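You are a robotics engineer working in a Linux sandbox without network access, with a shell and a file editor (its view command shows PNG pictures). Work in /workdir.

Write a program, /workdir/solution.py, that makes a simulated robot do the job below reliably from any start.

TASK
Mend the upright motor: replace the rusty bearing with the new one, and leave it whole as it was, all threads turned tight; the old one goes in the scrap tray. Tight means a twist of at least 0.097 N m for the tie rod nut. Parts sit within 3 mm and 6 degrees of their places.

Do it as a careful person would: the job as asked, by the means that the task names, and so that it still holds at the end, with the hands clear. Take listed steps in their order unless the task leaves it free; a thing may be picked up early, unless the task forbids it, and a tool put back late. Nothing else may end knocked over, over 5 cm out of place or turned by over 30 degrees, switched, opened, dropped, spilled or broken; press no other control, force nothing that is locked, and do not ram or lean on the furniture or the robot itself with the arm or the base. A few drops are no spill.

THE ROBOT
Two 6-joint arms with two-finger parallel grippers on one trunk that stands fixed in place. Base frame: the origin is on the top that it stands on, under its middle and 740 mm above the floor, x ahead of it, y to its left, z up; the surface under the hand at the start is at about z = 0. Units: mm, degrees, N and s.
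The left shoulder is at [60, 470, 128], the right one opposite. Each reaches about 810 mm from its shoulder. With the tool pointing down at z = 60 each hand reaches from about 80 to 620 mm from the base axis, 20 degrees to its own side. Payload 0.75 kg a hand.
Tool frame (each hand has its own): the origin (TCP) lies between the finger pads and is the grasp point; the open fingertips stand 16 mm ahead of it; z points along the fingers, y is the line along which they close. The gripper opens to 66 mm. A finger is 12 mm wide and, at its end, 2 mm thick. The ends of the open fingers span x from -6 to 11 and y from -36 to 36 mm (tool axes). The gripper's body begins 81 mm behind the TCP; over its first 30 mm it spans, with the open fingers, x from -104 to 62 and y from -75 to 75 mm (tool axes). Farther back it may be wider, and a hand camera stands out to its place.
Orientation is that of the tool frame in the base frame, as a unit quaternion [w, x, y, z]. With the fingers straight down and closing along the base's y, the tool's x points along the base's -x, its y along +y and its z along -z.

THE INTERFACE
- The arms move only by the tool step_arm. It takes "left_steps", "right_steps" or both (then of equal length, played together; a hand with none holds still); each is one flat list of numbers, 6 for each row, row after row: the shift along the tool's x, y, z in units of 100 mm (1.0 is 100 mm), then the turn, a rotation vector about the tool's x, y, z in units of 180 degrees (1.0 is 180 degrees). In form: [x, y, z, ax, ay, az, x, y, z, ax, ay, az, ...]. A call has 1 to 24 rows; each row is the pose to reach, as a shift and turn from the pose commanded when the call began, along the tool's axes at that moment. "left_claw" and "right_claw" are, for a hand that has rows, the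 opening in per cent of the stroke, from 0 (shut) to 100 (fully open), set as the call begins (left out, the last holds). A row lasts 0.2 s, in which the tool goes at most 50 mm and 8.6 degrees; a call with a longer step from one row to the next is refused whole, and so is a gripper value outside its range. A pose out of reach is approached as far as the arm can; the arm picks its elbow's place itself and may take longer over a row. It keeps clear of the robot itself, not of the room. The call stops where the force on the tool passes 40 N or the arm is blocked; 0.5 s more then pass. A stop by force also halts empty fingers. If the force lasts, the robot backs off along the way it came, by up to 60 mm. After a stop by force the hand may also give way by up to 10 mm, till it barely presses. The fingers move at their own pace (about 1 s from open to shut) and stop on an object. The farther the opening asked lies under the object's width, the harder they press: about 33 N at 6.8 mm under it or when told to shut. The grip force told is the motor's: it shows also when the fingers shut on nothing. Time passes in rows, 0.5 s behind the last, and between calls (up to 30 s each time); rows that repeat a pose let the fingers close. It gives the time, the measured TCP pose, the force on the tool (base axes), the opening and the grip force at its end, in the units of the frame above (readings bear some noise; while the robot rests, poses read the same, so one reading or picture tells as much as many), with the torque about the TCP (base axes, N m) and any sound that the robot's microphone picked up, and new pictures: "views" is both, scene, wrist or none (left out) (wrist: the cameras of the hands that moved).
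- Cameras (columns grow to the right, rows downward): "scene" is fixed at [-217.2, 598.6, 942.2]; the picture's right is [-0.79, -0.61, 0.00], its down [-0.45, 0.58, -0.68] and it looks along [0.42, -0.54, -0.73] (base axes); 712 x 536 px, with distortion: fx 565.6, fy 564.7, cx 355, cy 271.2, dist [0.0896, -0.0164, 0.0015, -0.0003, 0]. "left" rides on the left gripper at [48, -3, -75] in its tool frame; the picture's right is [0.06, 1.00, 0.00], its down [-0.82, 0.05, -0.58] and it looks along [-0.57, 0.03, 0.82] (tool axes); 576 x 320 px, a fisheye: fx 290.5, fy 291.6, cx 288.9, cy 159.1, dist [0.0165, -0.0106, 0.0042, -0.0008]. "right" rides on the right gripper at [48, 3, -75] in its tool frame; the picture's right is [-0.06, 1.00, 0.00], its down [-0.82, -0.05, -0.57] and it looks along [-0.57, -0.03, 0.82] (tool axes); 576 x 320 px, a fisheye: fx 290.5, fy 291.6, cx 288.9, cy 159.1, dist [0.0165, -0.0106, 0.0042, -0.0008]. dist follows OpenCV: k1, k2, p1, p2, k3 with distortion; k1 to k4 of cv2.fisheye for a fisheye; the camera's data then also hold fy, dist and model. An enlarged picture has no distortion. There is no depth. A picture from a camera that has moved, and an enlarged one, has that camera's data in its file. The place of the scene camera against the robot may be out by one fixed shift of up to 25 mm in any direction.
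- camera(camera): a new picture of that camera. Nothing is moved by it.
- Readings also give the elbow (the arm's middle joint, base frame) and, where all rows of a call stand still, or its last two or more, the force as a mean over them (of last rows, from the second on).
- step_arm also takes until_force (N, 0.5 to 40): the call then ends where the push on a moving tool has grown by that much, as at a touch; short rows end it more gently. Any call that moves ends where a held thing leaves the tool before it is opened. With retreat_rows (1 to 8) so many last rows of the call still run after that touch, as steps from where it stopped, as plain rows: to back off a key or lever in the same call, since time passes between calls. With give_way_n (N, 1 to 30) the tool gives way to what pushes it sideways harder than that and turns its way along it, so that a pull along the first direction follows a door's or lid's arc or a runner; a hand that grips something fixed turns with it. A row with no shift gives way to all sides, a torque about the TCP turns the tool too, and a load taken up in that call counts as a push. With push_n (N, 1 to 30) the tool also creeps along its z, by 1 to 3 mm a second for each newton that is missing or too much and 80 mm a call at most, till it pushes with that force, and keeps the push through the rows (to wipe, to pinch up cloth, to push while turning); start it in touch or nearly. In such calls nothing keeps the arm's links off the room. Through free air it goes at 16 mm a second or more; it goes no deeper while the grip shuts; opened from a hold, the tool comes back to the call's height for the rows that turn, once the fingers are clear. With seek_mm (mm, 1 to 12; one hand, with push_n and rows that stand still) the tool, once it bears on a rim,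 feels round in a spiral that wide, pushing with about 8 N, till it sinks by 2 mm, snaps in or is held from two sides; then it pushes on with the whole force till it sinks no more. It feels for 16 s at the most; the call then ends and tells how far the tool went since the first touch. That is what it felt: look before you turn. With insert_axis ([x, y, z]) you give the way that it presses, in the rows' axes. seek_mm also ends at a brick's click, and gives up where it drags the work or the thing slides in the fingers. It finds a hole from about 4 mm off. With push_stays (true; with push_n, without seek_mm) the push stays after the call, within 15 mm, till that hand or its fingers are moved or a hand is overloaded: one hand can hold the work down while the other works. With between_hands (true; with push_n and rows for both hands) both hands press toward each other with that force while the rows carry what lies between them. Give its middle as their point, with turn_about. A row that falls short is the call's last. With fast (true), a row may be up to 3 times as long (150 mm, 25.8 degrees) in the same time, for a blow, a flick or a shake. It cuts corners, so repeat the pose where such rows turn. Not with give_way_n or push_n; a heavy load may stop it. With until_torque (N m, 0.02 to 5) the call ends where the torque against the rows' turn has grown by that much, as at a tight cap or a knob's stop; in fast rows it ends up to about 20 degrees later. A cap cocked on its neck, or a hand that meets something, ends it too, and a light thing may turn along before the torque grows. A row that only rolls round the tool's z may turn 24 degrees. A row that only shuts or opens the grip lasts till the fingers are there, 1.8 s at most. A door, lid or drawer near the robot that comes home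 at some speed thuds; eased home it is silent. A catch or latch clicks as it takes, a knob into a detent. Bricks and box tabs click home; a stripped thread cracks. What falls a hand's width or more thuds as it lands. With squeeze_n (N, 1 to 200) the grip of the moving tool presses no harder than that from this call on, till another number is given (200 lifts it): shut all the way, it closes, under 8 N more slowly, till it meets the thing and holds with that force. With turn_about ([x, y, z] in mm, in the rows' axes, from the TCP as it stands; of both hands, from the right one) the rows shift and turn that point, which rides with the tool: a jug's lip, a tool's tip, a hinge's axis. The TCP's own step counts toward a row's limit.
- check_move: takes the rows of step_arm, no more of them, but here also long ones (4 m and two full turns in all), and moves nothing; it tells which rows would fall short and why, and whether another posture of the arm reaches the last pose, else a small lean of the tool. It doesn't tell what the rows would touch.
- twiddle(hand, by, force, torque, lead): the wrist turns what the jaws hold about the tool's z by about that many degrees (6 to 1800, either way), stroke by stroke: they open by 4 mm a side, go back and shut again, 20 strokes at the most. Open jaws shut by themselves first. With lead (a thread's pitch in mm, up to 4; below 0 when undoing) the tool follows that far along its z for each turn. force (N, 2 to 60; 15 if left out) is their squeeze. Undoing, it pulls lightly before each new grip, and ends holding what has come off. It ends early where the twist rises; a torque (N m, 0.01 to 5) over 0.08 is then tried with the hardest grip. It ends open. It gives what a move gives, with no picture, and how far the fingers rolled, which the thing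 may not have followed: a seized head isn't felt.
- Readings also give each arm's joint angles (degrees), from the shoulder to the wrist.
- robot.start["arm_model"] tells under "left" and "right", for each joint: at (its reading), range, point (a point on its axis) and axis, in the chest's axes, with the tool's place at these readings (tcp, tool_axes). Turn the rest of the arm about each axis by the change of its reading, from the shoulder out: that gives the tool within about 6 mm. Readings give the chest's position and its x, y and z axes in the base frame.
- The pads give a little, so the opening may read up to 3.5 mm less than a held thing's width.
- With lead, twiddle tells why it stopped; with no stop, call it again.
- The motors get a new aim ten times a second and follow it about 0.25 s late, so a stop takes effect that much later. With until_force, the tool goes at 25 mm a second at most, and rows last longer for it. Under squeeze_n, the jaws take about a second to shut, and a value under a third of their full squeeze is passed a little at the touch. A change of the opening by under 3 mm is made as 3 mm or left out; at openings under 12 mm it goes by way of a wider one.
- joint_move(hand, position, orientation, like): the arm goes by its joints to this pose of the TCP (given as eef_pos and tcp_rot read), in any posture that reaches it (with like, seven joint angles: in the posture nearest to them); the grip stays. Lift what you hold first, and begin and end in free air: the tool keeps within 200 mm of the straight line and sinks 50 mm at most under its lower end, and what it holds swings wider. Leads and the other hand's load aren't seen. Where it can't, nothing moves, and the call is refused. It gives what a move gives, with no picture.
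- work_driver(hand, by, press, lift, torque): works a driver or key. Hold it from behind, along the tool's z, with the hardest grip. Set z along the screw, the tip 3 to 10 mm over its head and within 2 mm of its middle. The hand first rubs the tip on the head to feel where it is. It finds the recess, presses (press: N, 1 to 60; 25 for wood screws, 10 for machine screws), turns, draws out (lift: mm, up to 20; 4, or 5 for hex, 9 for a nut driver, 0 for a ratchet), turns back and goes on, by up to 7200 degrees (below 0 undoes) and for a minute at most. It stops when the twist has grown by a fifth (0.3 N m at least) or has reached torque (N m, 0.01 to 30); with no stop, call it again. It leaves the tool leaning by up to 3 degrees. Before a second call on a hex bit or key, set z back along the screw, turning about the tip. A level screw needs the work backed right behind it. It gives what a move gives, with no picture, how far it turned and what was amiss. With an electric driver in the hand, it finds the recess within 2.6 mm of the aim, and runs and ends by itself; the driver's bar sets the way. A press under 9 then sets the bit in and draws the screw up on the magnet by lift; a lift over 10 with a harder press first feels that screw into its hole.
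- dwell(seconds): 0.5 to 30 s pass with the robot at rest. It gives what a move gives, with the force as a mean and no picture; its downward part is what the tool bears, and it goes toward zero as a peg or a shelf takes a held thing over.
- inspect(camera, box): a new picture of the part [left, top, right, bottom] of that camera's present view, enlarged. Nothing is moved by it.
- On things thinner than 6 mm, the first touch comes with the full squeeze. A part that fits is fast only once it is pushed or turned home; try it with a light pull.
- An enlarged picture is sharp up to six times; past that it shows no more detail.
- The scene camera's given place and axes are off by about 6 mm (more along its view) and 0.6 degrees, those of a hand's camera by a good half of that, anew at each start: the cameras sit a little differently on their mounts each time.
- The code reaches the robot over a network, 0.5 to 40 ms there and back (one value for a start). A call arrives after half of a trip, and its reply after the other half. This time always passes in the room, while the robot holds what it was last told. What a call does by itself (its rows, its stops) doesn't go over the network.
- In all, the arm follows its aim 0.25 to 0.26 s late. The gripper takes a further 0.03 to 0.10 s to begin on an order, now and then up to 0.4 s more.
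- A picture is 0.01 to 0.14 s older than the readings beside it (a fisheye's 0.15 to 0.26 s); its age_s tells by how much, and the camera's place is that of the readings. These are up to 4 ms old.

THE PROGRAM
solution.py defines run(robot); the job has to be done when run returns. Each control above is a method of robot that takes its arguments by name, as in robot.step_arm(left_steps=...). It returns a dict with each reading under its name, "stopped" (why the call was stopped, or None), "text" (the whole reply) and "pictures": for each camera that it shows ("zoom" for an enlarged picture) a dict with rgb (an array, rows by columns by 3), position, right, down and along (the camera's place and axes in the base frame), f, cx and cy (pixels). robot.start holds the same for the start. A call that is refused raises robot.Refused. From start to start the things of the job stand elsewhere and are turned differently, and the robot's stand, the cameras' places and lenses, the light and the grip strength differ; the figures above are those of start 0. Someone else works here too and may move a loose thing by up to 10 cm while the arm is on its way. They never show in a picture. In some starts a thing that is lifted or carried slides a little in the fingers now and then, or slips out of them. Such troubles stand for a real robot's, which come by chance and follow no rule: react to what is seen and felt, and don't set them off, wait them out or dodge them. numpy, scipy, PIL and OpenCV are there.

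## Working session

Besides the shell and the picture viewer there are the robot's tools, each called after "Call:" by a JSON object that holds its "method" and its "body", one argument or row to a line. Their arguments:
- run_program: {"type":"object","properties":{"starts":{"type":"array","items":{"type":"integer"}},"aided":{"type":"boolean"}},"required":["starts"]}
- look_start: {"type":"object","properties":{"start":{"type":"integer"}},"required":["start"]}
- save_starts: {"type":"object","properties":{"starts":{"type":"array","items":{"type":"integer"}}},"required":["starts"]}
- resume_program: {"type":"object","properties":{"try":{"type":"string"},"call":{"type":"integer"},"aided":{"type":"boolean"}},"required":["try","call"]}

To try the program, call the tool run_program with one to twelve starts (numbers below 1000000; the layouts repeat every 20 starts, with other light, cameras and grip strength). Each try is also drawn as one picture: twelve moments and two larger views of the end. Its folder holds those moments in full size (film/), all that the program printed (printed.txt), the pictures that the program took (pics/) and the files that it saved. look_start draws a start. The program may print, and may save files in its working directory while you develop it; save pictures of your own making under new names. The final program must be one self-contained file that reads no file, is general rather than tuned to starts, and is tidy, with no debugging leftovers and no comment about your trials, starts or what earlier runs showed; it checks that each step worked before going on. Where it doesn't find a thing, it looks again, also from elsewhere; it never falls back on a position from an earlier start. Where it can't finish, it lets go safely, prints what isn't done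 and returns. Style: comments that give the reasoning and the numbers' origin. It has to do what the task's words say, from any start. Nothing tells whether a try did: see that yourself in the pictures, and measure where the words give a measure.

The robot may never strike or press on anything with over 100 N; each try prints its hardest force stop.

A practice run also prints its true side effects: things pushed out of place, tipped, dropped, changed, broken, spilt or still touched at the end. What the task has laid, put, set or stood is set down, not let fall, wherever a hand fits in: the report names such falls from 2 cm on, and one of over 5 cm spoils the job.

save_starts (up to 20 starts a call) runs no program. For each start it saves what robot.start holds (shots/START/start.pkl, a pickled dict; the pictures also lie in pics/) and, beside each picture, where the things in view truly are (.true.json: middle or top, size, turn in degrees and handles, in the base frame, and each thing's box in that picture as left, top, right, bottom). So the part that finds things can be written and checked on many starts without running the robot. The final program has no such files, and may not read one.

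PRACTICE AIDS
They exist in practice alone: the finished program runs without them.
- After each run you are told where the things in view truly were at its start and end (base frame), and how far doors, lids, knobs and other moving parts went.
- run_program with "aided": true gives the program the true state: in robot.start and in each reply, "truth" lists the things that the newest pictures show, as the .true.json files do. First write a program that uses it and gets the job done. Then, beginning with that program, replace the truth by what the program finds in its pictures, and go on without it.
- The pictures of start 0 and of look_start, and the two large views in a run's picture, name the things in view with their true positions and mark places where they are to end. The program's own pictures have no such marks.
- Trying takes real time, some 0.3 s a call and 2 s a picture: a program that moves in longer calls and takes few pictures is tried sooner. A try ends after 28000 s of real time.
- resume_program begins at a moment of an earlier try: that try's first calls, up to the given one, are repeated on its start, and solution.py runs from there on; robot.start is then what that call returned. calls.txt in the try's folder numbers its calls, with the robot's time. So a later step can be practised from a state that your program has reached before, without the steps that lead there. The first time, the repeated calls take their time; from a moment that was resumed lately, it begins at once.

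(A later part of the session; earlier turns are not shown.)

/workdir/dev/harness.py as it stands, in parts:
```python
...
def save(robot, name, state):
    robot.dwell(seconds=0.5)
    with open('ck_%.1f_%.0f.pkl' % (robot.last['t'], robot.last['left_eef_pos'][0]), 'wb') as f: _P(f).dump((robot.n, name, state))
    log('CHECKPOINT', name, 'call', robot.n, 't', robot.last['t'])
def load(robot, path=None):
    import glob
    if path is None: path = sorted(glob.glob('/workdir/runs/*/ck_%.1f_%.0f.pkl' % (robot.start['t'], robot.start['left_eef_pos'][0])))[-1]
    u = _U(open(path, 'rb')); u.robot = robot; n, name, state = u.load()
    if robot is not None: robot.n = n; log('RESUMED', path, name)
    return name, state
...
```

```bash
cd /workdir; sed -n '/STEP 5/,$p' runs/030_start5/log.txt | cut -c1-280 | grep -vE 'TRUE (leaf|scrap|tie)|> find|< carry|> carry'
```

```text
==== STEP 5 take the end shield off #246 wall 643 17:44:27
travel(left, <[205.6  99.2 217.5] y-179.5 t0.0>) -> None q[69.9  8.  82.4 -2.6 90.3 66. ] lag[-0.6  -0.26 -1.12  0.19  0.04  0.61] F[-3.  7. -3.] w26.0 tip[204.   99.3 201.2] (1c 0.0s)
> free_spot(end shield, left, <[ 3.   0.  32.5] y180.0 t0.0>)  #247
  travel(left, <[155.4 402.8 194.3] y180.0 t15.0>) -> None q[ 25.8 -37.2 130.3   3.7 101.   22.3] lag[-0.33 -0.3   0.12 -0.12 -0.13 -0.42] F[ 2. -3.  2.] w65.9 tip[152.2 401.9 178.6] (1c 0.0s)
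 bare([270. 400.   0.], 103.00) -> True v058 (3c 0.1s)
< free_spot -> [<[270. 400.   0.] y0.0 t0.0>..24]  (3c 0.2s)
> take(end shield, [<[270. 400.   0.] y0.0 t0.0>..24])  #250
 travel(left, <[205.6  99.2 202.5] y-179.5 t0.0>) -> None q[69.5  8.  85.2 -2.5 87.3 66. ] lag[ 0.22 -0.24 -1.21 -0.16  0.04  0.58] F[-2.  7. -3.] w65.9 tip[206.4 100.  186.7] (1c 0.0s)
  fix(left) -> fit(0.52/271 <[202.3  98.9  -0.1] y0.4 t0.3> d[ 1.   0.3  0.1 -0.1  0.3 -0.1]) v059 trim[-0.4   0.24  0.32 -0.06 -0.4   0.01] (2c 0.3s)
  match(., [202.6  99.2 125. ], [0.30..5], 0.55) -> fit(0.51/229 <[202.5  99.2 125. ] y0.5 t0.1> d[-0.   0.1  0.   0.1  0.1 -0. ]) end shield v060 (0c 0.1s)
 check(left, end shield) -> True <[202.5  99.2 125. ] y0.5 t0.0> (3c 0.5s)
 fix(left) -> fit(0.56/211 <[203.   99.3   0.4] y0.6 t0.2> d[-0.4  0.   0.3  0.  -0.2  0.1]) v061 trim[-0.24  0.13 -0.09 -0.07 -0.18 -0.05] (2c 0.3s)
 settle(<[205.5  99.3 157.5] y-179.5 t0.0>) -> True gap[ 0.2  -0.18  0.26  0.12 -0.15 -0.02] (3c 0.0s)
 > lift(left, end shield)  #261
   CALL 262 step_arm {} -> stopped in row 10 (left hand): the held thing left the tool; the commanded pose is now the measured one
  shift([ 0.  0. 40.]) -> stopped in row 10 (left hand): the held thing left the tool; q[69.5  8.5 88.9 -2.1 84.  66. ] lag[-0.14 -0.96 -0.48  0.05  0.09  0.38] F[-2.  3. -2.] w0.0 tip[203.6 102.  163.2] foot<[200.8 102.  147. ] y0.5 t0.9> (1c 0.0s)
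 ! lift: the end shield did not come away: stopped in row 10 (left hand): the held thing left the tool; the commanded pose is now the measured one
! take: the end shield did not come away: stopped in row 10 (left hand): the held thing left the tool; the commanded pose is now the measured one
TROUBLE the end shield did not come away: stopped in row 10 (left hand): the held thing left the tool; the commanded pose is now the measured one
   TRUE ribbed end shield [200.0, 100.0, 139.0] [156.0, 112.0, 28.0] yaw -90.0 tilt 0
   TRUE new bearing [293.0, -49.0, 6.0] [35.0, 35.0, 11.0] yaw 24.0 tilt 0
> recover()  #263
 travel(left, <[180.5 143.  190.6] y120.0 t15.0>) -> None q[69.5  8.4 88.  -0.4 98.8  5.6] lag[ 0.17 -0.19 -0.05 -0.01 -0.03 -0.32] F[-0. -0.  3.] w65.9 tip[179.4 147.  176.2] (2c 0.0s)
  fix(left) -> fit(0.42/378 <[202.6  99.5  -0. ] y0.6 t0.2> d[0.7 0.  0.2 0.1 0.1 0. ]) v062 trim[-0.03  0.04  0.09 -0.15 -0.19  0.02] (2c 0.3s)
  match(., [202.6  99.2 125. ], [0.30..5], 0.55) -> fit(0.42/214 <[202.6  99.2 125.1] y0.5 t0.1> d[ 0.   0.   0.1  0.1 -0.1 -0. ]) end shield v063 (0c 0.1s)
 check(left, end shield) -> True <[202.6  99.2 125.1] y0.5 t0.0> (3c 0.5s)
travel(left, <[205.6  99.2 217.6] y-179.5 t0.0>) -> None q[69.6  8.5 82.  -2.3 90.4 65.4] lag[-0.17 -1.09 -0.91 -0.01 -0.05  0.7 ] F[ 1. -1. -2.] w65.9 tip[205.8  98.3 199.9] (1c 0.0s)
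> free_spot(end shield, left, <[ 3.   0.  32.5] y180.0 t0.0>)  #271
  travel(left, <[155.4 402.8 194.3] y180.0 t15.0>) -> None q[ 25.8 -37.5 130.5   3.7 101.2  22.1] lag[-0.12 -0.05 -0.03 -0.06 -0.07 -0.23] F[ 1. -2.  2.] w65.9 tip[150.8 402.6 178.6] (1c 0.0s)
 bare([270. 400.   0.], 103.00) -> True v064 (3c 0.1s)
< free_spot -> [<[270. 400.   0.] y0.0 t0.0>..24]  (3c 0.2s)
> take(end shield, [<[270. 400.   0.] y0.0 t0.0>..24])  #274
 travel(left, <[205.6  99.2 202.6] y-179.5 t0.0>) -> None q[69.4  8.3 84.9 -2.  87.7 65.6] lag[ 0.33 -0.51 -1.   -0.25 -0.22  0.63] F[-2.  7. -3.] w65.9 tip[205.2  99.6 186.2] (1c 0.0s)
  fix(left) -> fit(0.52/272 <[202.3  99.3   0.1] y0.5 t0.1> d[ 0.1 -0.   0.2  0.   0.1 -0. ]) v065 trim[-0.33  0.21  0.23 -0.08 -0.44  0.04] (2c 0.3s)
  match(., [202.6  99.2 125.1], [0.30..5], 0.53) -> fit(0.51/230 <[202.5  99.3 125. ] y0.5 t0.1> d[-0.   0.1 -0.1  0.1  0.1 -0. ]) end shield v066 (0c 0.1s)
 check(left, end shield) -> True <[202.5  99.3 125. ] y0.5 t0.0> (3c 0.4s)
 fix(left) -> fit(0.54/205 <[203.3  99.3   0.3] y0.6 t0.3> d[-0.6  0.1 -0.  -0.  -0.3  0. ]) v067 trim[-0.13  0.08 -0.06 -0.07 -0.11  0.01] (2c 0.3s)
 settle(<[205.5  99.3 157.5] y-179.5 t0.0>) -> True gap[-0.41 -0.51 -0.87  0.11 -0.22 -0.11] (0c 0.0s)
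 > lift(left, end shield)  #282
  shift([ 0.  0. 40.]) -> None q[69.4  9.4 86.9 -2.3 86.2 65.8] lag[ 0.08 -1.5  -1.17  0.09  0.36 -0.18] F[ 1.  0. -6.] w46.6 tip[205.3 101.2 168.1] foot<[201.6 101.6 151.4] y0.4 t1.8> (1c 0.0s)
  check_hold(left) -> None v068 0.58 held [ 3.36 -0.1  32.69] [-0.1 -0.3  0. ] d[-0.1  0.2  0.4  0.1 -0.1  0.1] q[69.4  9.3 86.8 -2.3 86.3 65.8] lag[ 0.08 -1.49 -1.13  0.09  0.25 -0.18] F[0] w46.6 tip[205.2 101.4 168.4] foot<[201.6 101.8 151.8] y0.5 t1.9> (2c 0.1s)
< take -> left  (11c 1.0s)
 travel(left, <[273.5 399.3  62.7] y165.0 t0.3>) -> None q[ 19.5 -14.4 139.6  -2.4  56.1   0.5] lag[-0.18 -0.04 -0.09  0.03 -0.31 -0.24] F[-0. -2.  1.] w46.6 tip[271.9 399.   45.6] foot<[268.4 399.7  28.9] y-14.9 t0.4> (1c 0.1s)
> set_down(left, <[270. 400.   0.] y-15.0 t0.0>)  #286
 check_hold(left) -> None v069 0.57 held [ 3.4  -0.1  32.72] [-0.1 -0.   0.1] d[-0.3  0.2 -0.8  0.   0.3  0.1] q[ 19.5 -14.4 139.7  -2.4  55.9   0.5] lag[-0.12 -0.1  -0.22 -0.01 -0.13 -0.26] F[0] w46.6 tip[271.6 399.1  44.8] foot<[268.1 399.9  28.1] y-14.8 t0.7> (2c 0.1s)
 shift([-0.  -0.  -8.1]) -> None q[ 19.2 -10.2 142.6  -2.6  48.2   0.2] lag[-0.19  0.32  0.18  0.08 -0.82 -0.14] F[-2.  0. 16.] w46.6 tip[273.8 400.5  16.5] foot<[270.5 401.3  -0.2] y-15.0 t0.2> (1c 0.0s)
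 > release(left)  #290
   TRUE ribbed end shield [270.0, 402.0, 14.0] [156.0, 112.0, 28.0] yaw -106.0 tilt 0
   TRUE new bearing [293.0, -49.0, 6.0] [35.0, 35.0, 11.0] yaw 24.0 tilt 0
   TRUE rusty bearing [200.0, 100.0, 141.0] [35.0, 35.0, 11.0] yaw -90.0 tilt 0
CHECKPOINT 6 call 295 t 418.2
==== STEP 6 put the rusty bearing in the scrap tray #295 wall 763 17:46:27
> take(rusty bearing, [<[ 159.6 -211.4    4. ] y0.0 t0.0>..24])  #295
  travel(left, <[285.  437.1 310. ] y180.0 t0.0>) -> None q[  9.5 -21.8  96.3  -2.6 106.4   5.2] lag[-0.38 -0.23 -0.84 -0.05 -0.14  0.46] F[-3.  0. -3.] w65.5 tip[285.8 436.8 293.8] (1c 0.0s)
 travel(right, <[206.5  84.9 198.1] y105.5 t12.0>) -> None q[ 71.8  44.   27.7   8.7  97.8 151.9] lag[ 0.52 -0.9  -0.58  0.2  -0.1   0.26] F[ -5. -16.  -5.] w52.1 tip[210.2  87.3 181.9] (3c 0.1s)
  fix(right) -> fit(0.54/466 <[201.7  98.4  -0.5] y0.6 t0.2> d[-0.1 -0.1 -0.6 -0.1  0.2  0.1]) v070 trim[ 0.04  0.04  0.19  0.11 -0.18 -0.06] (2c 0.3s)
  match(., [202.6  99.2 135. ], [0.30..5], None) -> fit(0.58/121 <[202.9  98.9 135.5] y0.0 t0.6> d[ 0.4 -0.2  0.5 -0.3  0.5 -0. ]) rusty bearing v071 (0c 0.2s)
 check(right, rusty bearing) -> True <[202.9  98.9 135.5] y0.5 t0.0> (3c 0.5s)
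 fix(right) -> fit(0.51/365 <[202.4  99.    0.6] y0.5 t0.1> d[ 0.4 -0.1  0.6 -0.   0.1 -0. ]) v072 trim[-0.09  0.13 -0.31  0.11 -0.25 -0.05] (2c 0.3s)
 settle(<[204.4  93.7 154.6] y105.5 t12.0>) -> True gap[ 0.24 -0.8   1.08 -0.05 -0.05  0.16] (2c 0.0s)
 > lift(right, rusty bearing)  #307
   CALL 308 step_arm {} -> heard: pop
  shift([ 0.   0.  27.5]) -> None q[ 72.5  45.8  25.7   9.1  97.5 153. ] lag[-0.18 -2.15  1.66  0.13 -1.35  0.21] F[ -5. -16.  -6.] w33.6 tip[203.2  96.6 175.3] foot<[203.2  97.8 172.9] y0.2 t0.3> (1c 0.0s)
  check_hold(right) -> None v073 0.38 held [ 0.65  0.06 18.93] [  8.3 -11.1 -74.9] d[-0.2  0.2 -0.2 -0.5 -0.3 -0. ] q[ 72.5  45.9  25.6   9.1  97.6 153. ] lag[-0.17 -2.17  1.73  0.13 -1.38  0.21] F[0] w33.6 tip[203.3  96.6 175.5] foot<[203.   97.9 172.8] y0.2 t0.5> (2c 0.2s)
< take -> right  (15c 1.4s)
 travel(right, <[ 160.8 -206.8   92.3] y-105.3 t12.9>) -> None q[ 69.3  -0.6 118.4   1.1  74.5  -0.7] lag[-0.23 -0.61  0.56  0.17 -0.19 -0.18] F[1. 2. 3.] w33.6 tip[ 159.1 -209.4   77.2] foot<[ 158.7 -210.6   74.4] y149.7 t0.4> (2c 0.0s)
 match(., [ 159.6 -211.4   -2.1], [3..5], 6.84) -> fit(0.67/77 <[ 155.6 -211.7   -0.3] y7.1 t0.2> d[-3.9 -0.3  1.8  0.   0.1  0.2]) scrap tray v074 (0c 0.1s)
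check(right, scrap tray) -> True <[ 155.6 -211.7   -0.3] y7.1 t0.0> (2c 0.1s)
> set_down(right, <[ 155.6 -211.7    4. ] y150.0 t0.0>)  #314
 check_hold(right) -> None v075 0.39 held [ 0.89 -0.11 21.02] [  7.  -9. -75.] d[ 0.  -0.5 -2.  -2.3  0.4 -0. ] q[ 69.3  -0.6 118.5   1.1  74.4  -0.7] lag[-0.22 -0.66  0.46  0.18 -0.09 -0.17] F[0] w33.6 tip[ 159.1 -209.7   76.5] foot<[ 158.7 -211.6   71.7] y149.7 t2.0> (1c 0.2s)
 shift([-0.  -0.  -9.6]) -> None q[ 69.4   5.2 126.3   1.4  58.4  -0.7] lag[ 0.16  0.19  0.42  0.51 -0.48 -0.67] F[ 0. -1. 15.] w33.6 tip[ 156.6 -210.4    8.7] foot<[ 156.2 -212.1    4. ] y149.9 t0.6> (1c 0.0s)
 > release(right)  #317
 match(., [ 156.2 -212.1    4. ], [3..5], None) -> fit(0.41/87 <[ 156.4 -212.2    3.9] y0.0 t0.3> d[ 0.1 -0.  -0.2 -0.2 -0.3 -0. ]) rusty bearing v076 (0c 0.2s)
check(right, rusty bearing) -> True <[ 156.4 -212.2    3.9] y149.9 t0.0> (2c 0.2s)
   TRUE ribbed end shield [270.0, 402.0, 14.0] [156.0, 112.0, 28.0] yaw -106.0 tilt 0
   TRUE new bearing [293.0, -49.0, 6.0] [35.0, 35.0, 11.0] yaw 24.0 tilt 0
   TRUE rusty bearing [154.0, -211.0, 10.0] [35.0, 35.0, 11.0] yaw 59.0 tilt 0
CHECKPOINT 7 call 324 t 457.5
==== STEP 7 put the new bearing on #324 wall 841 17:47:45
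> take(new bearing, [<[202.6  99.2 135. ] y0.5 t0.0>..24])  #324
  travel(right, <[ 285.  -437.1  310. ] y180.0 t0.0>) -> None q[  7.4 -24.   97.6   2.7 105.8  11.2] lag[-0.41 -0.71  0.12  0.04 -0.09  0.04] F[ 5. -0.  5.] w65.9 tip[ 282.3 -435.7  295. ] (2c 0.0s)
 travel(left, <[295.8 -48.5  64.5] y150.0 t4.0>) -> None q[67.3 47.2 48.7 -4.8 81.5 33.6] lag[ 0.16 -0.96 -0.77 -0.13  0.33  0.42] F[ 4. -8.  1.] w51.7 tip[297.9 -47.5  45.1] (4c 0.1s)
  match(., [296.6 -49.    0.1], [3..5], None) -> fit(0.49/113 <[297.4 -48.8   0.5] y0.0 t0.4> d[0.8 0.2 0.4 0.3 0.3 0. ]) new bearing v077 (0c 0.1s)
 check(left, new bearing) -> True <[297.4 -48.8   0.5] y0.0 t0.0> (2c 0.2s)
 settle(<[299.2 -49.9  20. ] y150.0 t4.0>) -> True gap[ 0.11  0.1  -0.    0.04  0.21  0.64] (1c 0.0s)
 > lift(left, new bearing)  #333
  shift([ 0.  0. 25.]) -> None q[67.3 49.8 49.8 -5.3 79.5 33.4] lag[-0.16 -1.81 -1.21  0.21  0.1  -0.27] F[-2.  3. -4.] w33.8 tip[298.8 -45.1  13.5] foot<[295.9 -43.8  10.3] y0.1 t1.9> (1c 0.0s)
  check_hold(left) -> None v078 0.52 held [ 2.93  0.03 18.68] [ -1.1   4.  -30.3] d[ 0.6  0.   0.7  0.  -0.1 -0. ] q[67.3 49.8 49.8 -5.3 79.5 33.4] lag[-0.16 -1.79 -1.18  0.21  0.09 -0.26] F[0] w33.8 tip[298.9 -45.2  13.8] foot<[296.5 -43.7  10.9] y0.1 t1.9> (2c 0.1s)
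< take -> left  (12c 0.8s)
> insert(left)  #336
  travel(left, <[203.   97.6 180.8] y105.3 t4.1>) -> None q[69.8  6.1 91.9 -2.  78.6 -8.7] lag[ 0.39 -1.43 -0.07  0.02 -0.07 -0.41] F[ 3. -7.  2.] w33.8 tip[203.9  95.9 165.1] foot<[203.1  98.6 162.2] y-43.9 t0.1> (1c 0.0s)
 fix(left) -> fit(0.54/164 <[202.7  98.8  -0.4] y0.5 t0.2> d[-0.2  0.3 -0.5 -0.2 -0.1 -0. ]) v079 trim[-0.01  0.01  0.3   0.08 -0.02  0.02] (2c 0.3s)
 check_hold(left) -> None v080 0.48 held [ 3.09  0.02 18.37] [ -1.1   4.1 -30.3] d[-0.1  0.2  0.3  0.1  0.1 -0. ] q[69.8  5.9 92.2 -2.  78.5 -8.8] lag[ 0.37 -1.3  -0.35  0.05  0.02 -0.24] F[0] w33.8 tip[203.5  96.8 164.9] foot<[202.8  99.6 162.3] y-44.1 t0.4> (1c 0.2s)
 settle(<[203.   97.5 169.5] y105.2 t4.2>, [ 3.1  0.  18.4]) -> True gap[-0.16 -0.18  0.95 -0.17  0.17 -0.37] (1c 0.0s)
 shift([-0.  -0.  -8.1]) -> None q[70.   6.3 95.3 -2.4 74.7 -8.6] lag[ 0.24 -0.23 -0.11  0.16 -0.3  -0.58] F[ 2. -2.  3.] w33.8 tip[203.6  96.7 146.2] foot<[202.9  99.5 143.6] y-44.1 t0.3> (1c 0.0s)
 check_hold(left) -> None v081 0.47 held [ 3.06  0.05 18.34] [ -1.1   3.9 -30.3] d[ 0.  -0.1 -0.2 -0.2 -0.2 -0. ] q[70.   6.3 95.3 -2.5 74.6 -8.6] lag[ 0.23 -0.24 -0.13  0.18 -0.24 -0.59] F[0] w33.8 tip[203.6  96.5 146. ] foot<[202.9  99.3 143.5] y-44.1 t0.5> (2c 0.2s)
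 shift([ -0.   -0.  -10.5]) -> None q[70.1  6.5 96.3 -2.5 73.3 -8.6] lag[ 0.19 -0.02  0.37  0.25 -0.85 -0.49] F[ 0.  2. 10.] w33.8 tip[203.7  96.4 139.6] foot<[203.   99.2 137.1] y-44.2 t0.6> (1c 0.0s)
 shift([-0.  -0.  -5.1]) -> None q[70.1  6.1 96.9 -2.5 72.5 -8.6] lag[ 0.19  0.6   0.48  0.22 -0.97 -0.5 ] F[-0.  2. 16.] w33.8 tip[203.7  96.4 139.4] foot<[203.   99.1 136.9] y-44.2 t1.0> (1c 0.0s)
 shift([-0.  -0.  -4.9]) -> None q[70.1  6.  97.3 -2.5 71.7 -8.6] lag[ 0.18  0.95  0.71  0.16 -1.05 -0.43] F[-1.  3. 19.] w33.8 tip[203.8  95.4 138.3] foot<[203.1  98.2 135.7] y-44.2 t1.5> (1c 0.0s)
 > release(left)  #348
 fix(left) -> fit(0.53/400 <[202.1 100.5  -0.2] y0.4 t0.7> d[ 0.4 -1.6  0.5  0.6  0.2 -0.1]) v082 trim[-0.07  0.85  0.44 -0.52 -0.18  0.15] (2c 0.3s)
 match(., [202.6  99.2 135.8], [0.30..5], None) -> fit(0.54/126 <[202.9  99.3 136.2] y0.0 t0.4> d[ 0.2  0.1  0.5 -0.1 -0.4  0. ]) new bearing v083 (0c 0.2s)
check(left, new bearing) -> True <[202.9  99.3 136.2] y-44.2 t0.0> (3c 0.5s)
TROUBLE the new bearing is not seated
   TRUE ribbed end shield [270.0, 402.0, 14.0] [156.0, 112.0, 28.0] yaw -106.0 tilt 0
   TRUE new bearing [200.0, 100.0, 142.0] [35.0, 35.0, 11.0] yaw -21.0 tilt 0
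   TRUE rusty bearing [154.0, -211.0, 10.0] [35.0, 35.0, 11.0] yaw 59.0 tilt 0
> recover()  #355
> take(new bearing, [<[202.6  99.2 135. ] y0.5 t0.0>..24])  #357
 travel(left, <[204.4  96.7 200.2] y120.8 t0.0>) -> None q[70.1  8.2 84.3 -2.3 87.6  6.4] lag[-0.3  -0.61  0.17  0.09 -0.34 -0.03] F[-0. -2.  3.] w51.9 tip[202.9  95.8 189.6] (1c 0.0s)
  fix(left) -> fit(0.56/487 <[203.5  99.6  -0.1] y0.5 t0.3> d[-0.6 -0.1 -0.1  0.1 -0.3 -0. ]) v084 trim[-0.11  0.14  0.23 -0.14 -0.09  0.02] (2c 0.3s)
  match(., [202.6  99.2 136.2], [0.30..5], None) -> fit(0.63/145 <[202.9  99.1 136.8] y0.0 t0.1> d[ 0.3 -0.   0.5  0.1 -0.  -0. ]) new bearing v085 (0c 0.2s)
 check(left, new bearing) -> True <[202.9  99.1 136.8] y-44.2 t0.0> (3c 0.5s)
 fix(left) -> fit(0.53/367 <[202.6  99.6  -0.2] y0.5 t0.2> d[-0.5 -0.1 -0.1  0.1 -0.1 -0. ]) v086 trim[ 0.17  0.05  0.36 -0.26  0.04  0.03] (2c 0.3s)
 settle(<[204.4  96.6 155.8] y120.8 t0.0>) -> True gap[-0.42  0.51 -0.42  0.13 -0.05 -0.2 ] (3c 0.0s)
 > lift(left, new bearing)  #368
   CALL 369 step_arm {} -> stopped in row 8 (left hand): the held thing left the tool; the commanded pose is now the measured one
  shift([ 0.   0.  26.2]) -> stopped in row 8 (left hand): the held thing left the tool;  q[70.   9.3 88.4 -2.3 83.3  6.9] lag[-0.07 -0.79 -0.59  0.07 -0.09  0.11] F[-1.  4. -2.] w0.0 tip[204.   95.9 160.8] foot<[202.4  99.1 157.2] y-44.2 t0.3> (1c 0.0s)
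 ! lift: the new bearing did not come away: stopped in row 8 (left hand): the held thing left the tool; the commanded pose is now the measured one
! take: the new bearing did not come away: stopped in row 8 (left hand): the held thing left the tool; the commanded pose is now the measured one
TROUBLE the new bearing did not come away: stopped in row 8 (left hand): the held thing left the tool; the commanded pose is now the measured one
   TRUE ribbed end shield [270.0, 402.0, 14.0] [156.0, 112.0, 28.0] yaw -106.0 tilt 0
   TRUE new bearing [200.0, 100.0, 146.0] [35.0, 35.0, 11.0] yaw -22.0 tilt 4
   TRUE rusty bearing [154.0, -211.0, 10.0] [35.0, 35.0, 11.0] yaw 59.0 tilt 0
> recover()  #370
> take(new bearing, [<[202.6  99.2 135. ] y0.5 t0.0>..24])  #372
  travel(left, <[180.5 143.  200.6] y120.0 t15.0>) -> None q[ 69.8   8.8  86.3  -0.4 100.6   5.8] lag[-0.26 -0.67 -0.15  0.1   0.16 -0.44] F[ 1. -4.  3.] w65.9 tip[177.6 145.6 182.7] (2c 0.0s)
   fix(left) -> fit(0.42/529 <[202.6  99.1   0.1] y0.5 t0.1> d[-0.1  0.2 -0.  -0.1 -0.  -0. ]) v087 trim[ 0.01 -0.14  0.06 -0.04 -0.14  0.04] (2c 0.3s)
   match(., [202.6  99.2 135. ], [0.30..5], None) -> fit(0.47/111 <[203.   99.3 141.7] y-0.0 t3.6> d[ 0.1  0.   6.7  1.5 -3.3  0. ]) new bearing v088 (0c 0.1s)
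  check(left, new bearing) -> True <[203.   99.3 141.7] y0.5 t0.0> (3c 0.5s)
 travel(left, <[204.5  96.8 205.7] y120.5 t0.0>) -> None q[69.8  8.5 83.7 -2.5 88.3  6.4] lag[ 0.26 -1.37 -1.02 -0.15  0.09  0.09] F[ 0. -0. -4.] w52.1 tip[205.1  96.5 190.4] (1c 0.0s)
  fix(left) -> fit(0.53/441 <[203.3  98.5  -0.5] y0.7 t0.6> d[-2.   0.3 -0.8 -0.2 -0.5  0.1]) v089 trim[ 1.01  0.08  0.61  0.05  0.39 -0.1 ] (2c 0.4s)
  match(., [202.6  99.2 141.7], [0.30..5], None) -> fit(0.54/124 <[203.3  99.3 141.2] y-0.0 t2.9> d[ 0.5 -0.  -0.5  1.9 -2.2  0. ]) new bearing v090 (0c 0.2s)
 check(left, new bearing) -> True <[203.3  99.3 141.2] y0.5 t0.0> (3c 0.6s)
 fix(left) -> fit(0.49/329 <[203.5  99.6   0.5] y0.6 t0.3> d[ 0.6 -0.6  0.6  0.3 -0.1  0. ]) v091 trim[ 0.33  0.36  0.17 -0.21  0.45 -0.1 ] (2c 0.4s)
 settle(<[204.8  96.8 160.2] y120.5 t0.0>) -> True gap[-0.59 -0.11 -0.47 -0.05 -0.01  0.08] (3c 0.0s)
 > lift(left, new bearing)  #388
  shift([ 0.   0.  21.8]) -> None q[70.3  9.7 87.8 -3.  83.9  7.1] lag[ 0.29 -1.08 -1.05 -0.11  0.04  0.02] F[-1.  4. -4.] w33.6 tip[204.4  96.  161.2] foot<[202.8  99.4 157.6] y0.6 t0.8> (1c 0.0s)
  check_hold(left) -> None v092 0.50 held [ 3.74  0.05 20.53] [  0.   -0.1 -59.8] d[-0.3 -0.3 -0.6 -0.1  0.   0. ] q[70.3  9.6 87.8 -3.  83.9  7. ] lag[ 0.3  -1.06 -1.02 -0.15  0.06  0.03] F[0] w33.6 tip[204.4  95.8 161.5] foot<[202.5  99.1 157.1] y0.6 t0.7> (2c 0.2s)
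< take -> left  (19c 1.8s)
> insert(left)  #391
  travel(left, <[204.5  95.9 182.5] y120.7 t0.1>) -> None q[70.3  9.1 87.9 -2.9 83.8  7. ] lag[ 0.26 -1.75  0.03  0.04 -0.27  0.08] F[ 2. -7.  2.] w33.6 tip[204.9  96.1 165. ] foot<[203.   99.4 160.5] y0.6 t0.4> (1c 0.0s)
 fix(left) -> fit(0.50/194 <[203.3  99.1   0.2] y0.5 t0.1> d[ 1.1  0.2  0.2 -0.1  0.1 -0. ]) v093 trim[-0.01 -0.08  0.38  0.09  0.25 -0.06] (2c 0.4s)
 check_hold(left) -> None v094 0.48 held [ 3.73  0.08 20.71] [ -0.2   0.  -59.8] d[ 0.  -0.  -0.2  0.2 -0.  -0. ] q[70.3  9.1 88.  -2.9 83.8  7. ] lag[ 0.25 -1.73  0.02  0.04 -0.28  0.07] F[0] w33.6 tip[203.8  96.1 164.8] foot<[202.   99.4 160.1] y0.6 t0.6> (1c 0.2s)
 settle(<[204.4  96.  171.7] y120.7 t0.2>, [ 3.7  0.1 20.7]) -> True gap[ 0.33 -0.23  0.08  0.38  0.08 -0.03] (11c 0.0s)
 shift([-0.  -0.  -8.9]) -> None q[70.1  8.6 91.  -2.6 79.6  6.9] lag[-0.2  -1.01  0.26 -0.08 -0.44  0.31] F[ 1. -4.  3.] w33.6 tip[204.6  94.4 152.4] foot<[202.8  97.5 147.6] y0.7 t1.0> (1c 0.0s)
 check_hold(left) -> None v095 0.49 held [ 3.77  0.07 20.52] [ -0.1   0.  -59.8] d[-0.   0.2 -0.  -0.   0.1 -0. ] q[70.1  8.6 91.  -2.6 79.6  6.9] lag[-0.18 -1.02  0.24 -0.1  -0.47  0.33] F[0] w33.6 tip[204.6  94.6 152.2] foot<[202.8  97.8 147.6] y0.7 t1.0> (2c 0.2s)
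 fix(left) -> fit(0.50/177 <[201.8  99.6   0.1] y0.5 t0.2> d[-0.1 -0.2  0.3  0.1  0.1 -0. ]) v096 trim[ 0.25 -0.02  0.29 -0.04  0.11 -0.02] (2c 0.3s)
 check_hold(left) -> None v097 0.48 held [ 3.73  0.1  20.7 ] [ -0.3  -0.1 -59.8] d[ 0.  -0.  -0.2  0.1 -0.2  0. ] q[70.1  8.6 88.3 -2.8 83.1  6.8] lag[ 0.22 -0.38 -1.24 -0.08  0.37 -0.28] F[0] w33.6 tip[205.4  95.9 166.2] foot<[203.6  99.1 161.5] y0.6 t0.5> (1c 0.2s)
 settle(<[204.5  96.  171.7] y120.7 t0.3>, [ 3.7  0.1 20.7]) -> True gap[0.41 0.03 0.13 0.03 0.05 0.56] (1c 0.0s)
 shift([-0.  -0.  -8.9]) -> None q[70.   9.3 90.9 -2.6 80.2  6.1] lag[-0.19 -0.38 -0.    0.17 -0.24  0.33] F[-1. -2.  3.] w33.6 tip[204.7  96.1 148. ] foot<[202.9  99.3 143.3] y-0.0 t0.2> (1c 0.0s)
 check_hold(left) -> None v098 0.50 held [ 3.77  0.09 20.73] [ -0.4   0.2 -59.8] d[-0.   0.  -0.2  0.2  0.2  0. ] q[70.   9.3 90.9 -2.6 80.2  6.1] lag[-0.18 -0.4  -0.02  0.15 -0.23  0.34] F[0] w33.6 tip[204.7  96.1 147.9] foot<[202.9  99.4 143.1] y-0.0 t0.2> (2c 0.2s)
 shift([ -0.   -0.  -10.1]) -> None q[70.   9.5 91.9 -2.6 78.9  6.3] lag[-0.18 -0.27  0.5   0.12 -0.79  0.17] F[ 1. -1. 12.] w33.6 tip[204.8  95.8 141.3] foot<[202.9  99.  136.5] y0.2 t0.2> (1c 0.0s)
 shift([-0.  -0.  -4.5]) -> None q[70.   9.2 92.3 -2.6 78.3  6.3] lag[-0.16  0.22  0.7   0.09 -1.02  0.21] F[-1. -0. 16.] w33.6 tip[204.8  95.7 141.3] foot<[203.   99.  136.5] y0.2 t0.3> (1c 0.0s)
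 shift([-0.  -0.  -4.5]) -> None q[70.   8.8 93.  -2.6 77.5  6.4] lag[-0.19  0.85  0.7   0.13 -1.    0.16] F[-1.  2. 21.] w33.6 tip[204.8  95.7 141.2] foot<[203.   98.9 136.4] y0.3 t1.0> (1c 0.0s)
 > release(left)  #422
 fix(left) -> fit(0.55/473 <[202.5  98.6  -0. ] y0.5 t0.1> d[ 0.2 -0.3 -0.  -0.   0.  -0. ]) v099 trim[0.14 0.38 0.28 0.01 0.06 0.01] (2c 0.4s)
 match(., [202.6  99.2 136.4], [0.30..5], None) -> fit(0.60/136 <[202.8  99.3 136.7] y0.0 t0.3> d[ 0.2  0.1  0.2  0.2  0.1 -0. ]) new bearing v100 (0c 0.2s)
check(left, new bearing) -> True <[202.8  99.3 136.7] y0.3 t0.0> (3c 0.6s)
TROUBLE the new bearing is not seated
   TRUE ribbed end shield [270.0, 402.0, 14.0] [156.0, 112.0, 28.0] yaw -106.0 tilt 0
   TRUE new bearing [200.0, 100.0, 142.0] [35.0, 35.0, 11.0] yaw -22.0 tilt 0
   TRUE rusty bearing [154.0, -211.0, 10.0] [35.0, 35.0, 11.0] yaw 59.0 tilt 0
```

```bash
cd /workdir; for k in 1 3; do echo == $k; sed -n '/STEP 5/,/TROUBLE/p' runs/030_start$k/log.txt | cut -c1-250; grep -E 'wrench|learn ->|TROUBLE|spot ->' runs/030_start$k/log.txt | cut -c1-200; done; for k in 0 1 3 5; do echo; grep -E 'nut v[0-9]' runs/030_start$k/log.txt | sed -E 's/.*fit\(([0-9.]+).*/\1/' | tr '\n' ' '; echo; grep -E '^ *fix' runs/030_start$k/log.txt | sed -E 's/.*fit\(([0-9.]+\/[0-9]+).*/\1/' | tr '\n' ' '; done
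```

```text
== 1
==== STEP 5 take the end shield off #269 wall 684 17:45:06
> find(end shield)  #269
travel(right, <[ 205.8 -103.4  217.5] y-179.5 t0.0>) -> None q[67.5  7.  83.2  2.7 90.4 72.5] lag[-0.25 -0.29 -1.27 -0.26  0.09  0.38] F[-3. -7. -4.] w26.0 tip[ 205.1 -103.2  200.7] (1c 0.0s)
> free_spot(end shield, right, <[ 3.   0.  32.5] y180.0 t0.0>)  #270
! free_spot: there is no free place for the end shield
TROUBLE there is no free place for the end shield
 < spot -> fit(0.60/830 <[ 194.6 -112.7    1.2] y0.5 t0.2> d[-1.2 -1.2  1.2  0.2 -0.1  0.5])  (2c 2.4s)
 < spot -> fit(0.57/786 <[191.7 -86.6   3.5] y-4.3 t3.0> d[-2.8  0.6  3.4  2.   2.2 -4.4])  (3c 2.2s)
< learn -> None err [ 0.83 -0.09  0.28 -2.5  -0.69 -4.6   0.    0.   -0.12] motor <[ 202.8 -103.4    0. ] y0.5 t0.0> (20c 4.5s)
 < spot -> fit(0.60/751 <[ 186.  -100.8    3.6] y0.5 t3.1> d[-2.4  1.   3.5 -0.9  3.   0.5])  (3c 2.4s)
< learn -> None err [ 0.64  0.37 -0.33 -3.25 -0.3  -0.01 -2.44 -5.86  0.16] motor <[ 202.8 -103.4    0. ] y0.5 t0.0> (20c 3.9s)
  < spot -> fit(0.46/149 <[ 228.8 -326.9   -2.9] y-4.5 t0.1> d[ 0.6 -0.8 -2.9  0.   0.1 -4.5])  (2c 0.6s)
  < spot -> fit(0.64/151 <[  54.3 -153.8    0.8] y0.0 t0.2> d[ 0.4 -0.2  0.8  0.1  0.2 -0. ])  (2c 0.3s)
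wrench(first nut) -> [left, <[202.3 -35.4 155. ] y105.5 t0.0>]  (0c 0.0s)
< free_spot -> [<[190. 100.   0.] y0.0 t0.0>..24]  (3c 1.3s)
wrench(second nut) -> [right, <[ 203.4 -171.4  155. ] y-104.5 t0.0>]  (0c 0.0s)
< free_spot -> [<[ 110. -280.    0.] y0.0 t0.0>..24]  (3c 0.5s)
TROUBLE there is no free place for the end shield
TROUBLE there is no free place for the end shield
TROUBLE there is no free place for the end shield
== 3
==== STEP 5 take the end shield off #265 wall 679 17:45:03
> find(end shield)  #265
! travel: the right arm has no clear way to [164.  45. 216.]
TROUBLE the right arm has no clear way to [164.  45. 216.]
 < spot -> fit(0.62/855 <[166.9  22.9  -7. ] y-0.6 t0.7> d[ 7.1  2.4 -7.  -0.5 -0.6 -0.6])  (2c 2.4s)
 < spot -> fit(0.62/835 <[169.1  57.   -5.7] y-2.2 t3.6> d[ 1.5 -3.7 -5.9  1.4 -3.3 -2.1])  (3c 2.4s)
< learn -> None err [-0.43 -0.05 -0.34  3.77  0.    1.61  0.    0.    0.  ] motor <[146.3  45.1   0. ] y-0.6 t0.0> (18c 4.7s)
 < spot -> fit(0.64/885 <[143.3  57.8   5.4] y-6.0 t3.6> d[-1.4 -2.1  5.3  1.4  3.4 -6. ])  (3c 2.2s)
< learn -> None err [  0.42   0.22  -0.21  -4.07  -0.53  -6.12 -13.2    0.05   0.23] motor <[146.3  45.1   0. ] y-0.6 t0.0> (15c 3.5s)
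  < spot -> fit(0.55/178 <[ 193.  -255.9   -0.3] y89.5 t0.7> d[ -6.9  -3.   -0.3   0.2   0.8 -10.5])  (2c 0.6s)
  < spot -> fit(0.75/178 <[127.1 -94.2  -0.4] y-0.0 t0.4> d[-0.3 -0.1 -0.4 -0.2  0.3  0. ])  (2c 0.3s)
wrench(first nut) -> [left, <[147.3 113.3 155.2] y-150.6 t2.0>]  (0c 0.0s)
< free_spot -> [<[150. 240.   0.] y0.0 t0.0>..24]  (3c 1.5s)
wrench(second nut) -> [right, <[146.1 -23.5 155.3] y134.4 t4.0>]  (0c 0.0s)
< free_spot -> [<[ 210. -120.    0.] y0.0 t0.0>..24]  (3c 1.0s)
TROUBLE the right arm has no clear way to [164.  45. 216.]
TROUBLE the right arm has no clear way to [164.  45. 216.]
TROUBLE the right arm has no clear way to [164.  45. 216.]

0.58 0.64 0.59 0.64 0.62 0.64 0.62 0.65 0.60 0.55 0.55 0.54 0.54 0.54 0.54 0.57 
0.47/635 0.53/558 0.49/590 0.51/622 0.50/540 0.54/692 0.58/657 0.58/682 0.53/558 0.48/224 0.43/122 0.44/143 0.46/133 0.44/134 0.45/133 0.44/134 0.43/133 0.51/224 0.51/293 0.53/291 0.52/294 0.52/284 0.53/293 0.53/294 0.52/287 0.56/285 0.58/202 0.59/533 0.57/427 0.59/206 0.59/205 0.58/205 0.58/203 0.59/337 0.64/570 0.64/508 0.54/364 0.56/191 0.64/495 
0.59 0.57 0.58 0.59 0.56 0.59 0.57 0.57 0.64 0.63 0.60 0.63 0.60 0.60 0.60 0.61 
0.45/608 0.49/530 0.49/585 0.46/550 0.52/554 0.51/627 0.50/520 0.49/530 0.52/606 0.54/625 0.54/237 0.47/168 0.46/170 0.48/180 0.49/167 0.50/202 0.47/176 0.47/177 0.51/184 0.53/159 0.52/164 0.52/166 0.54/173 0.53/165 0.54/173 0.52/166 
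0.64 0.62 0.64 0.63 0.63 0.65 0.66 0.62 0.62 0.65 0.62 0.56 0.59 0.65 0.63 0.59 
0.53/707 0.52/556 0.53/650 0.52/644 0.52/561 0.50/689 0.51/527 0.55/626 0.50/512 0.49/234 0.43/117 0.44/126 0.46/138 0.45/131 0.47/148 0.46/140 0.47/142 0.56/247 0.57/199 0.56/196 0.57/189 0.57/192 0.57/207 0.56/200 0.56/193 
0.59 0.66 0.66 0.63 0.65 0.65 0.63 0.64 0.58 0.53 0.53 0.53 0.55 0.55 0.55 0.55 
0.40/570 0.44/453 0.41/479 0.44/505 0.44/455 0.43/541 0.46/509 0.47/525 0.43/441 0.42/213 0.43/134 0.41/132 0.43/153 0.41/142 0.41/148 0.41/144 0.40/144 0.42/187 0.47/243 0.46/256 0.48/254 0.45/238 0.47/275 0.46/256 0.45/263 0.52/271 0.56/211 0.42/378 0.52/272 0.54/205 0.54/466 0.51/365 0.54/164 0.53/400 0.56/487 0.53/367 0.42/529 0.53/441 0.49/329 0.50/194 0.50/177 0.55/473 
```

```bash
cd /workdir; grep -rhoiE '.{0,160}(posture|lean).{0,200}' runs/0[0-2]*/log.txt runs/0[0-2]*/printed.txt 2>/dev/null | sed -E 's/[0-9.-]+/N/g' | sort | uniq -c | sort -rn | head -12 | cut -c1-420; python3 - <<'E'
import pickle
s=pickle.load(open('/workdir/shots/2/start.pkl','rb'))
m=s['arm_model']['left']; print(m['range']); print(m['point']); print(m['axis']); print(m['at'])
E
ls shots shots/2 shots/2/pics
```

```text
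     15 N N N None left hand would fall short: row N (row N: the arm would meet the robot's body; short by N mm and N degrees; no clear posture reaches the last pose from here; it does with the tool turned by [N
      9 N N N   N  N  N] left hand would fall short: row N (row N: the arm would meet the robot's body; short by N mm and N degrees; no clear posture reaches the last pose from here; it does with the tool turned by [N
      7 N N N   N    N  N] left hand would fall short: row N (row N: the arm would meet the robot's body; short by N mm and N degrees; no clear posture reaches the last pose from here; it does with the tool turned by [N
      6 N left hand would fall short: row N (row N: the arm would meet the robot's body; short by N mm and N degrees; no clear posture reaches the last pose from here; it does with the tool turned by [N, N, N] degrees about the base axes)
      5 [N, N, N, N, N, N] left hand would fall short: row N (row N: the arm would meet the robot's body; short by N mm and N degrees; no clear posture reaches the last pose from here; it does with the tool turned by [N, N, N] degrees about the base axes)
      3 N left hand would fall short: row N (row N: the arm would meet the robot's body; short by N mm and N degrees; no clear posture reaches the last pose from here)
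      3 N  N N   N    N  N] left hand would fall short: row N (row N: the arm would meet the robot's body; short by N mm and N degrees; no clear posture reaches the last pose from here; it does with the tool turned by [N
      2 N N  N   N    N  N] left hand would fall short: row N (row N: the arm would meet the robot's body; short by N mm and N degrees; no clear posture reaches the last pose from here; it does with the tool turned by [N
      1 left hand would fall short: row N (row N: the arm would meet the robot's body; short by N mm and N degrees; no clear posture reaches the last pose from here; it does with the tool turned by [N, N, N] degrees about the base axes)
      1 N N N   N  N  N ] left hand would fall short: row N (row N: the arm would meet the robot's body; short by N mm and N degrees; no clear posture reaches the last pose from here; it does with the tool turned by [N
      1 N N N   N    N   N] left hand would fall short: row N (row N: the arm would meet the robot's body; short by N mm and N degrees; no clear posture reaches the last pose from here; it does with the tool turned by [N
      1 N N N    N  N  N] left hand would fall short: row N (row N: the arm would meet the robot's body; short by N mm and N degrees; no clear posture reaches the last pose from here; it does with the tool turned by [N
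[[-175.0, 175.0], [-104.0, 70.0], [0.0, 0.0], [2.0, 178.0], [-175.0, 175.0], [-105.0, 126.0], [-175.0, 175.0]]
[[60.0, 470.0, -48.0], [60.0, 470.0, 0.0], [60.0, 470.0, 0.0], [86.8, 449.6, 304.0], [241.3, 332.0, 351.7], [318.6, 273.2, 375.6], [316.9, 274.5, 270.9]]
[[0.0, 0.0, -1.0], [0.6057, 0.7957, 0.0], [0.0, 0.0, 0.0], [0.6057, 0.7957, 0.0], [-0.7728, 0.5882, -0.2385], [0.6056, 0.7958, 0.0003], [0.0157, -0.0123, 0.9998]]
[37.28, -4.92, 0.0, 81.12, -0.02, 104.94, 37.17]
shots:
0
1
10
11
12
13
14
15
16
17
18
19
2
3
4
5
6
7
8
9

shots/2:
pics
start.pkl

shots/2/pics:
000_left.json
000_left.png
000_left.true.json
000_right.json
000_right.png
000_right.true.json
000_scene.json
000_scene.png
000_scene.true.json
```

```bash
cd /workdir; python3 - <<'E'
from PIL import Image
a=Image.open('shots/2/pics/000_scene.png').crop((200,60,600,400)).resize((1000,850),Image.LANCZOS)
import glob
print(glob.glob('runs/030_start3/film/*'))
a.save('pics/b.png')
E
cat shots/2/pics/000_scene.true.json | head -c 1800
```

```text
['runs/030_start3/film/06_158s.png', 'runs/030_start3/film/02_45s.png', 'runs/030_start3/film/07_203s.png', 'runs/030_start3/film/03_75s.png', 'runs/030_start3/film/11_389s.png', 'runs/030_start3/film/09_309s.png', 'runs/030_start3/film/10_383s.png', 'runs/030_start3/film/00_0s.png', 'runs/030_start3/film/08_250s.png', 'runs/030_start3/film/05_124s.png', 'runs/030_start3/film/01_18s.png', 'runs/030_start3/film/04_96s.png']
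{"time_s": 0.0, "things": [{"name": "ribbed end shield", "centre": [200.0, 100.0, 139.0], "size": [156.0, 112.0, 28.0], "yaw": -90.0, "tilt": 0, "foot_top_z": [125.0, 153.0], "box": [377, 289, 422, 318]}, {"name": "new bearing", "centre": [82.0, 72.0, 6.0], "size": [35.0, 35.0, 11.0], "yaw": 79.0, "tilt": 0, "foot_top_z": [0.0, 11.0], "box": [431, 350, 444, 362]}, {"name": "tie rod nut", "centre": [200.0, 168.0, 142.0], "size": [15.0, 13.0, 11.0], "yaw": -90.0, "tilt": 0, "foot_top_z": [136.0, 147.0], "box": [378, 306, 384, 313]}, {"name": "tie rod nut", "centre": [200.0, 32.0, 142.0], "size": [15.0, 13.0, 11.0], "yaw": -90.0, "tilt": 0, "foot_top_z": [136.0, 147.0], "box": [415, 286, 421, 292]}, {"name": "scrap tray", "top": [251.0, -85.0, 4.0], "size": [128.0, 88.0], "yaw": -165.0}, {"name": "leaflet", "centre": [510.0, 430.0, 133.0], "size": [420.0, 193.0, 265.0], "yaw": -90.0, "tilt": 0, "foot_top_z": [0.0, 265.0], "box": [132, 221, 312, 395]}]}
```

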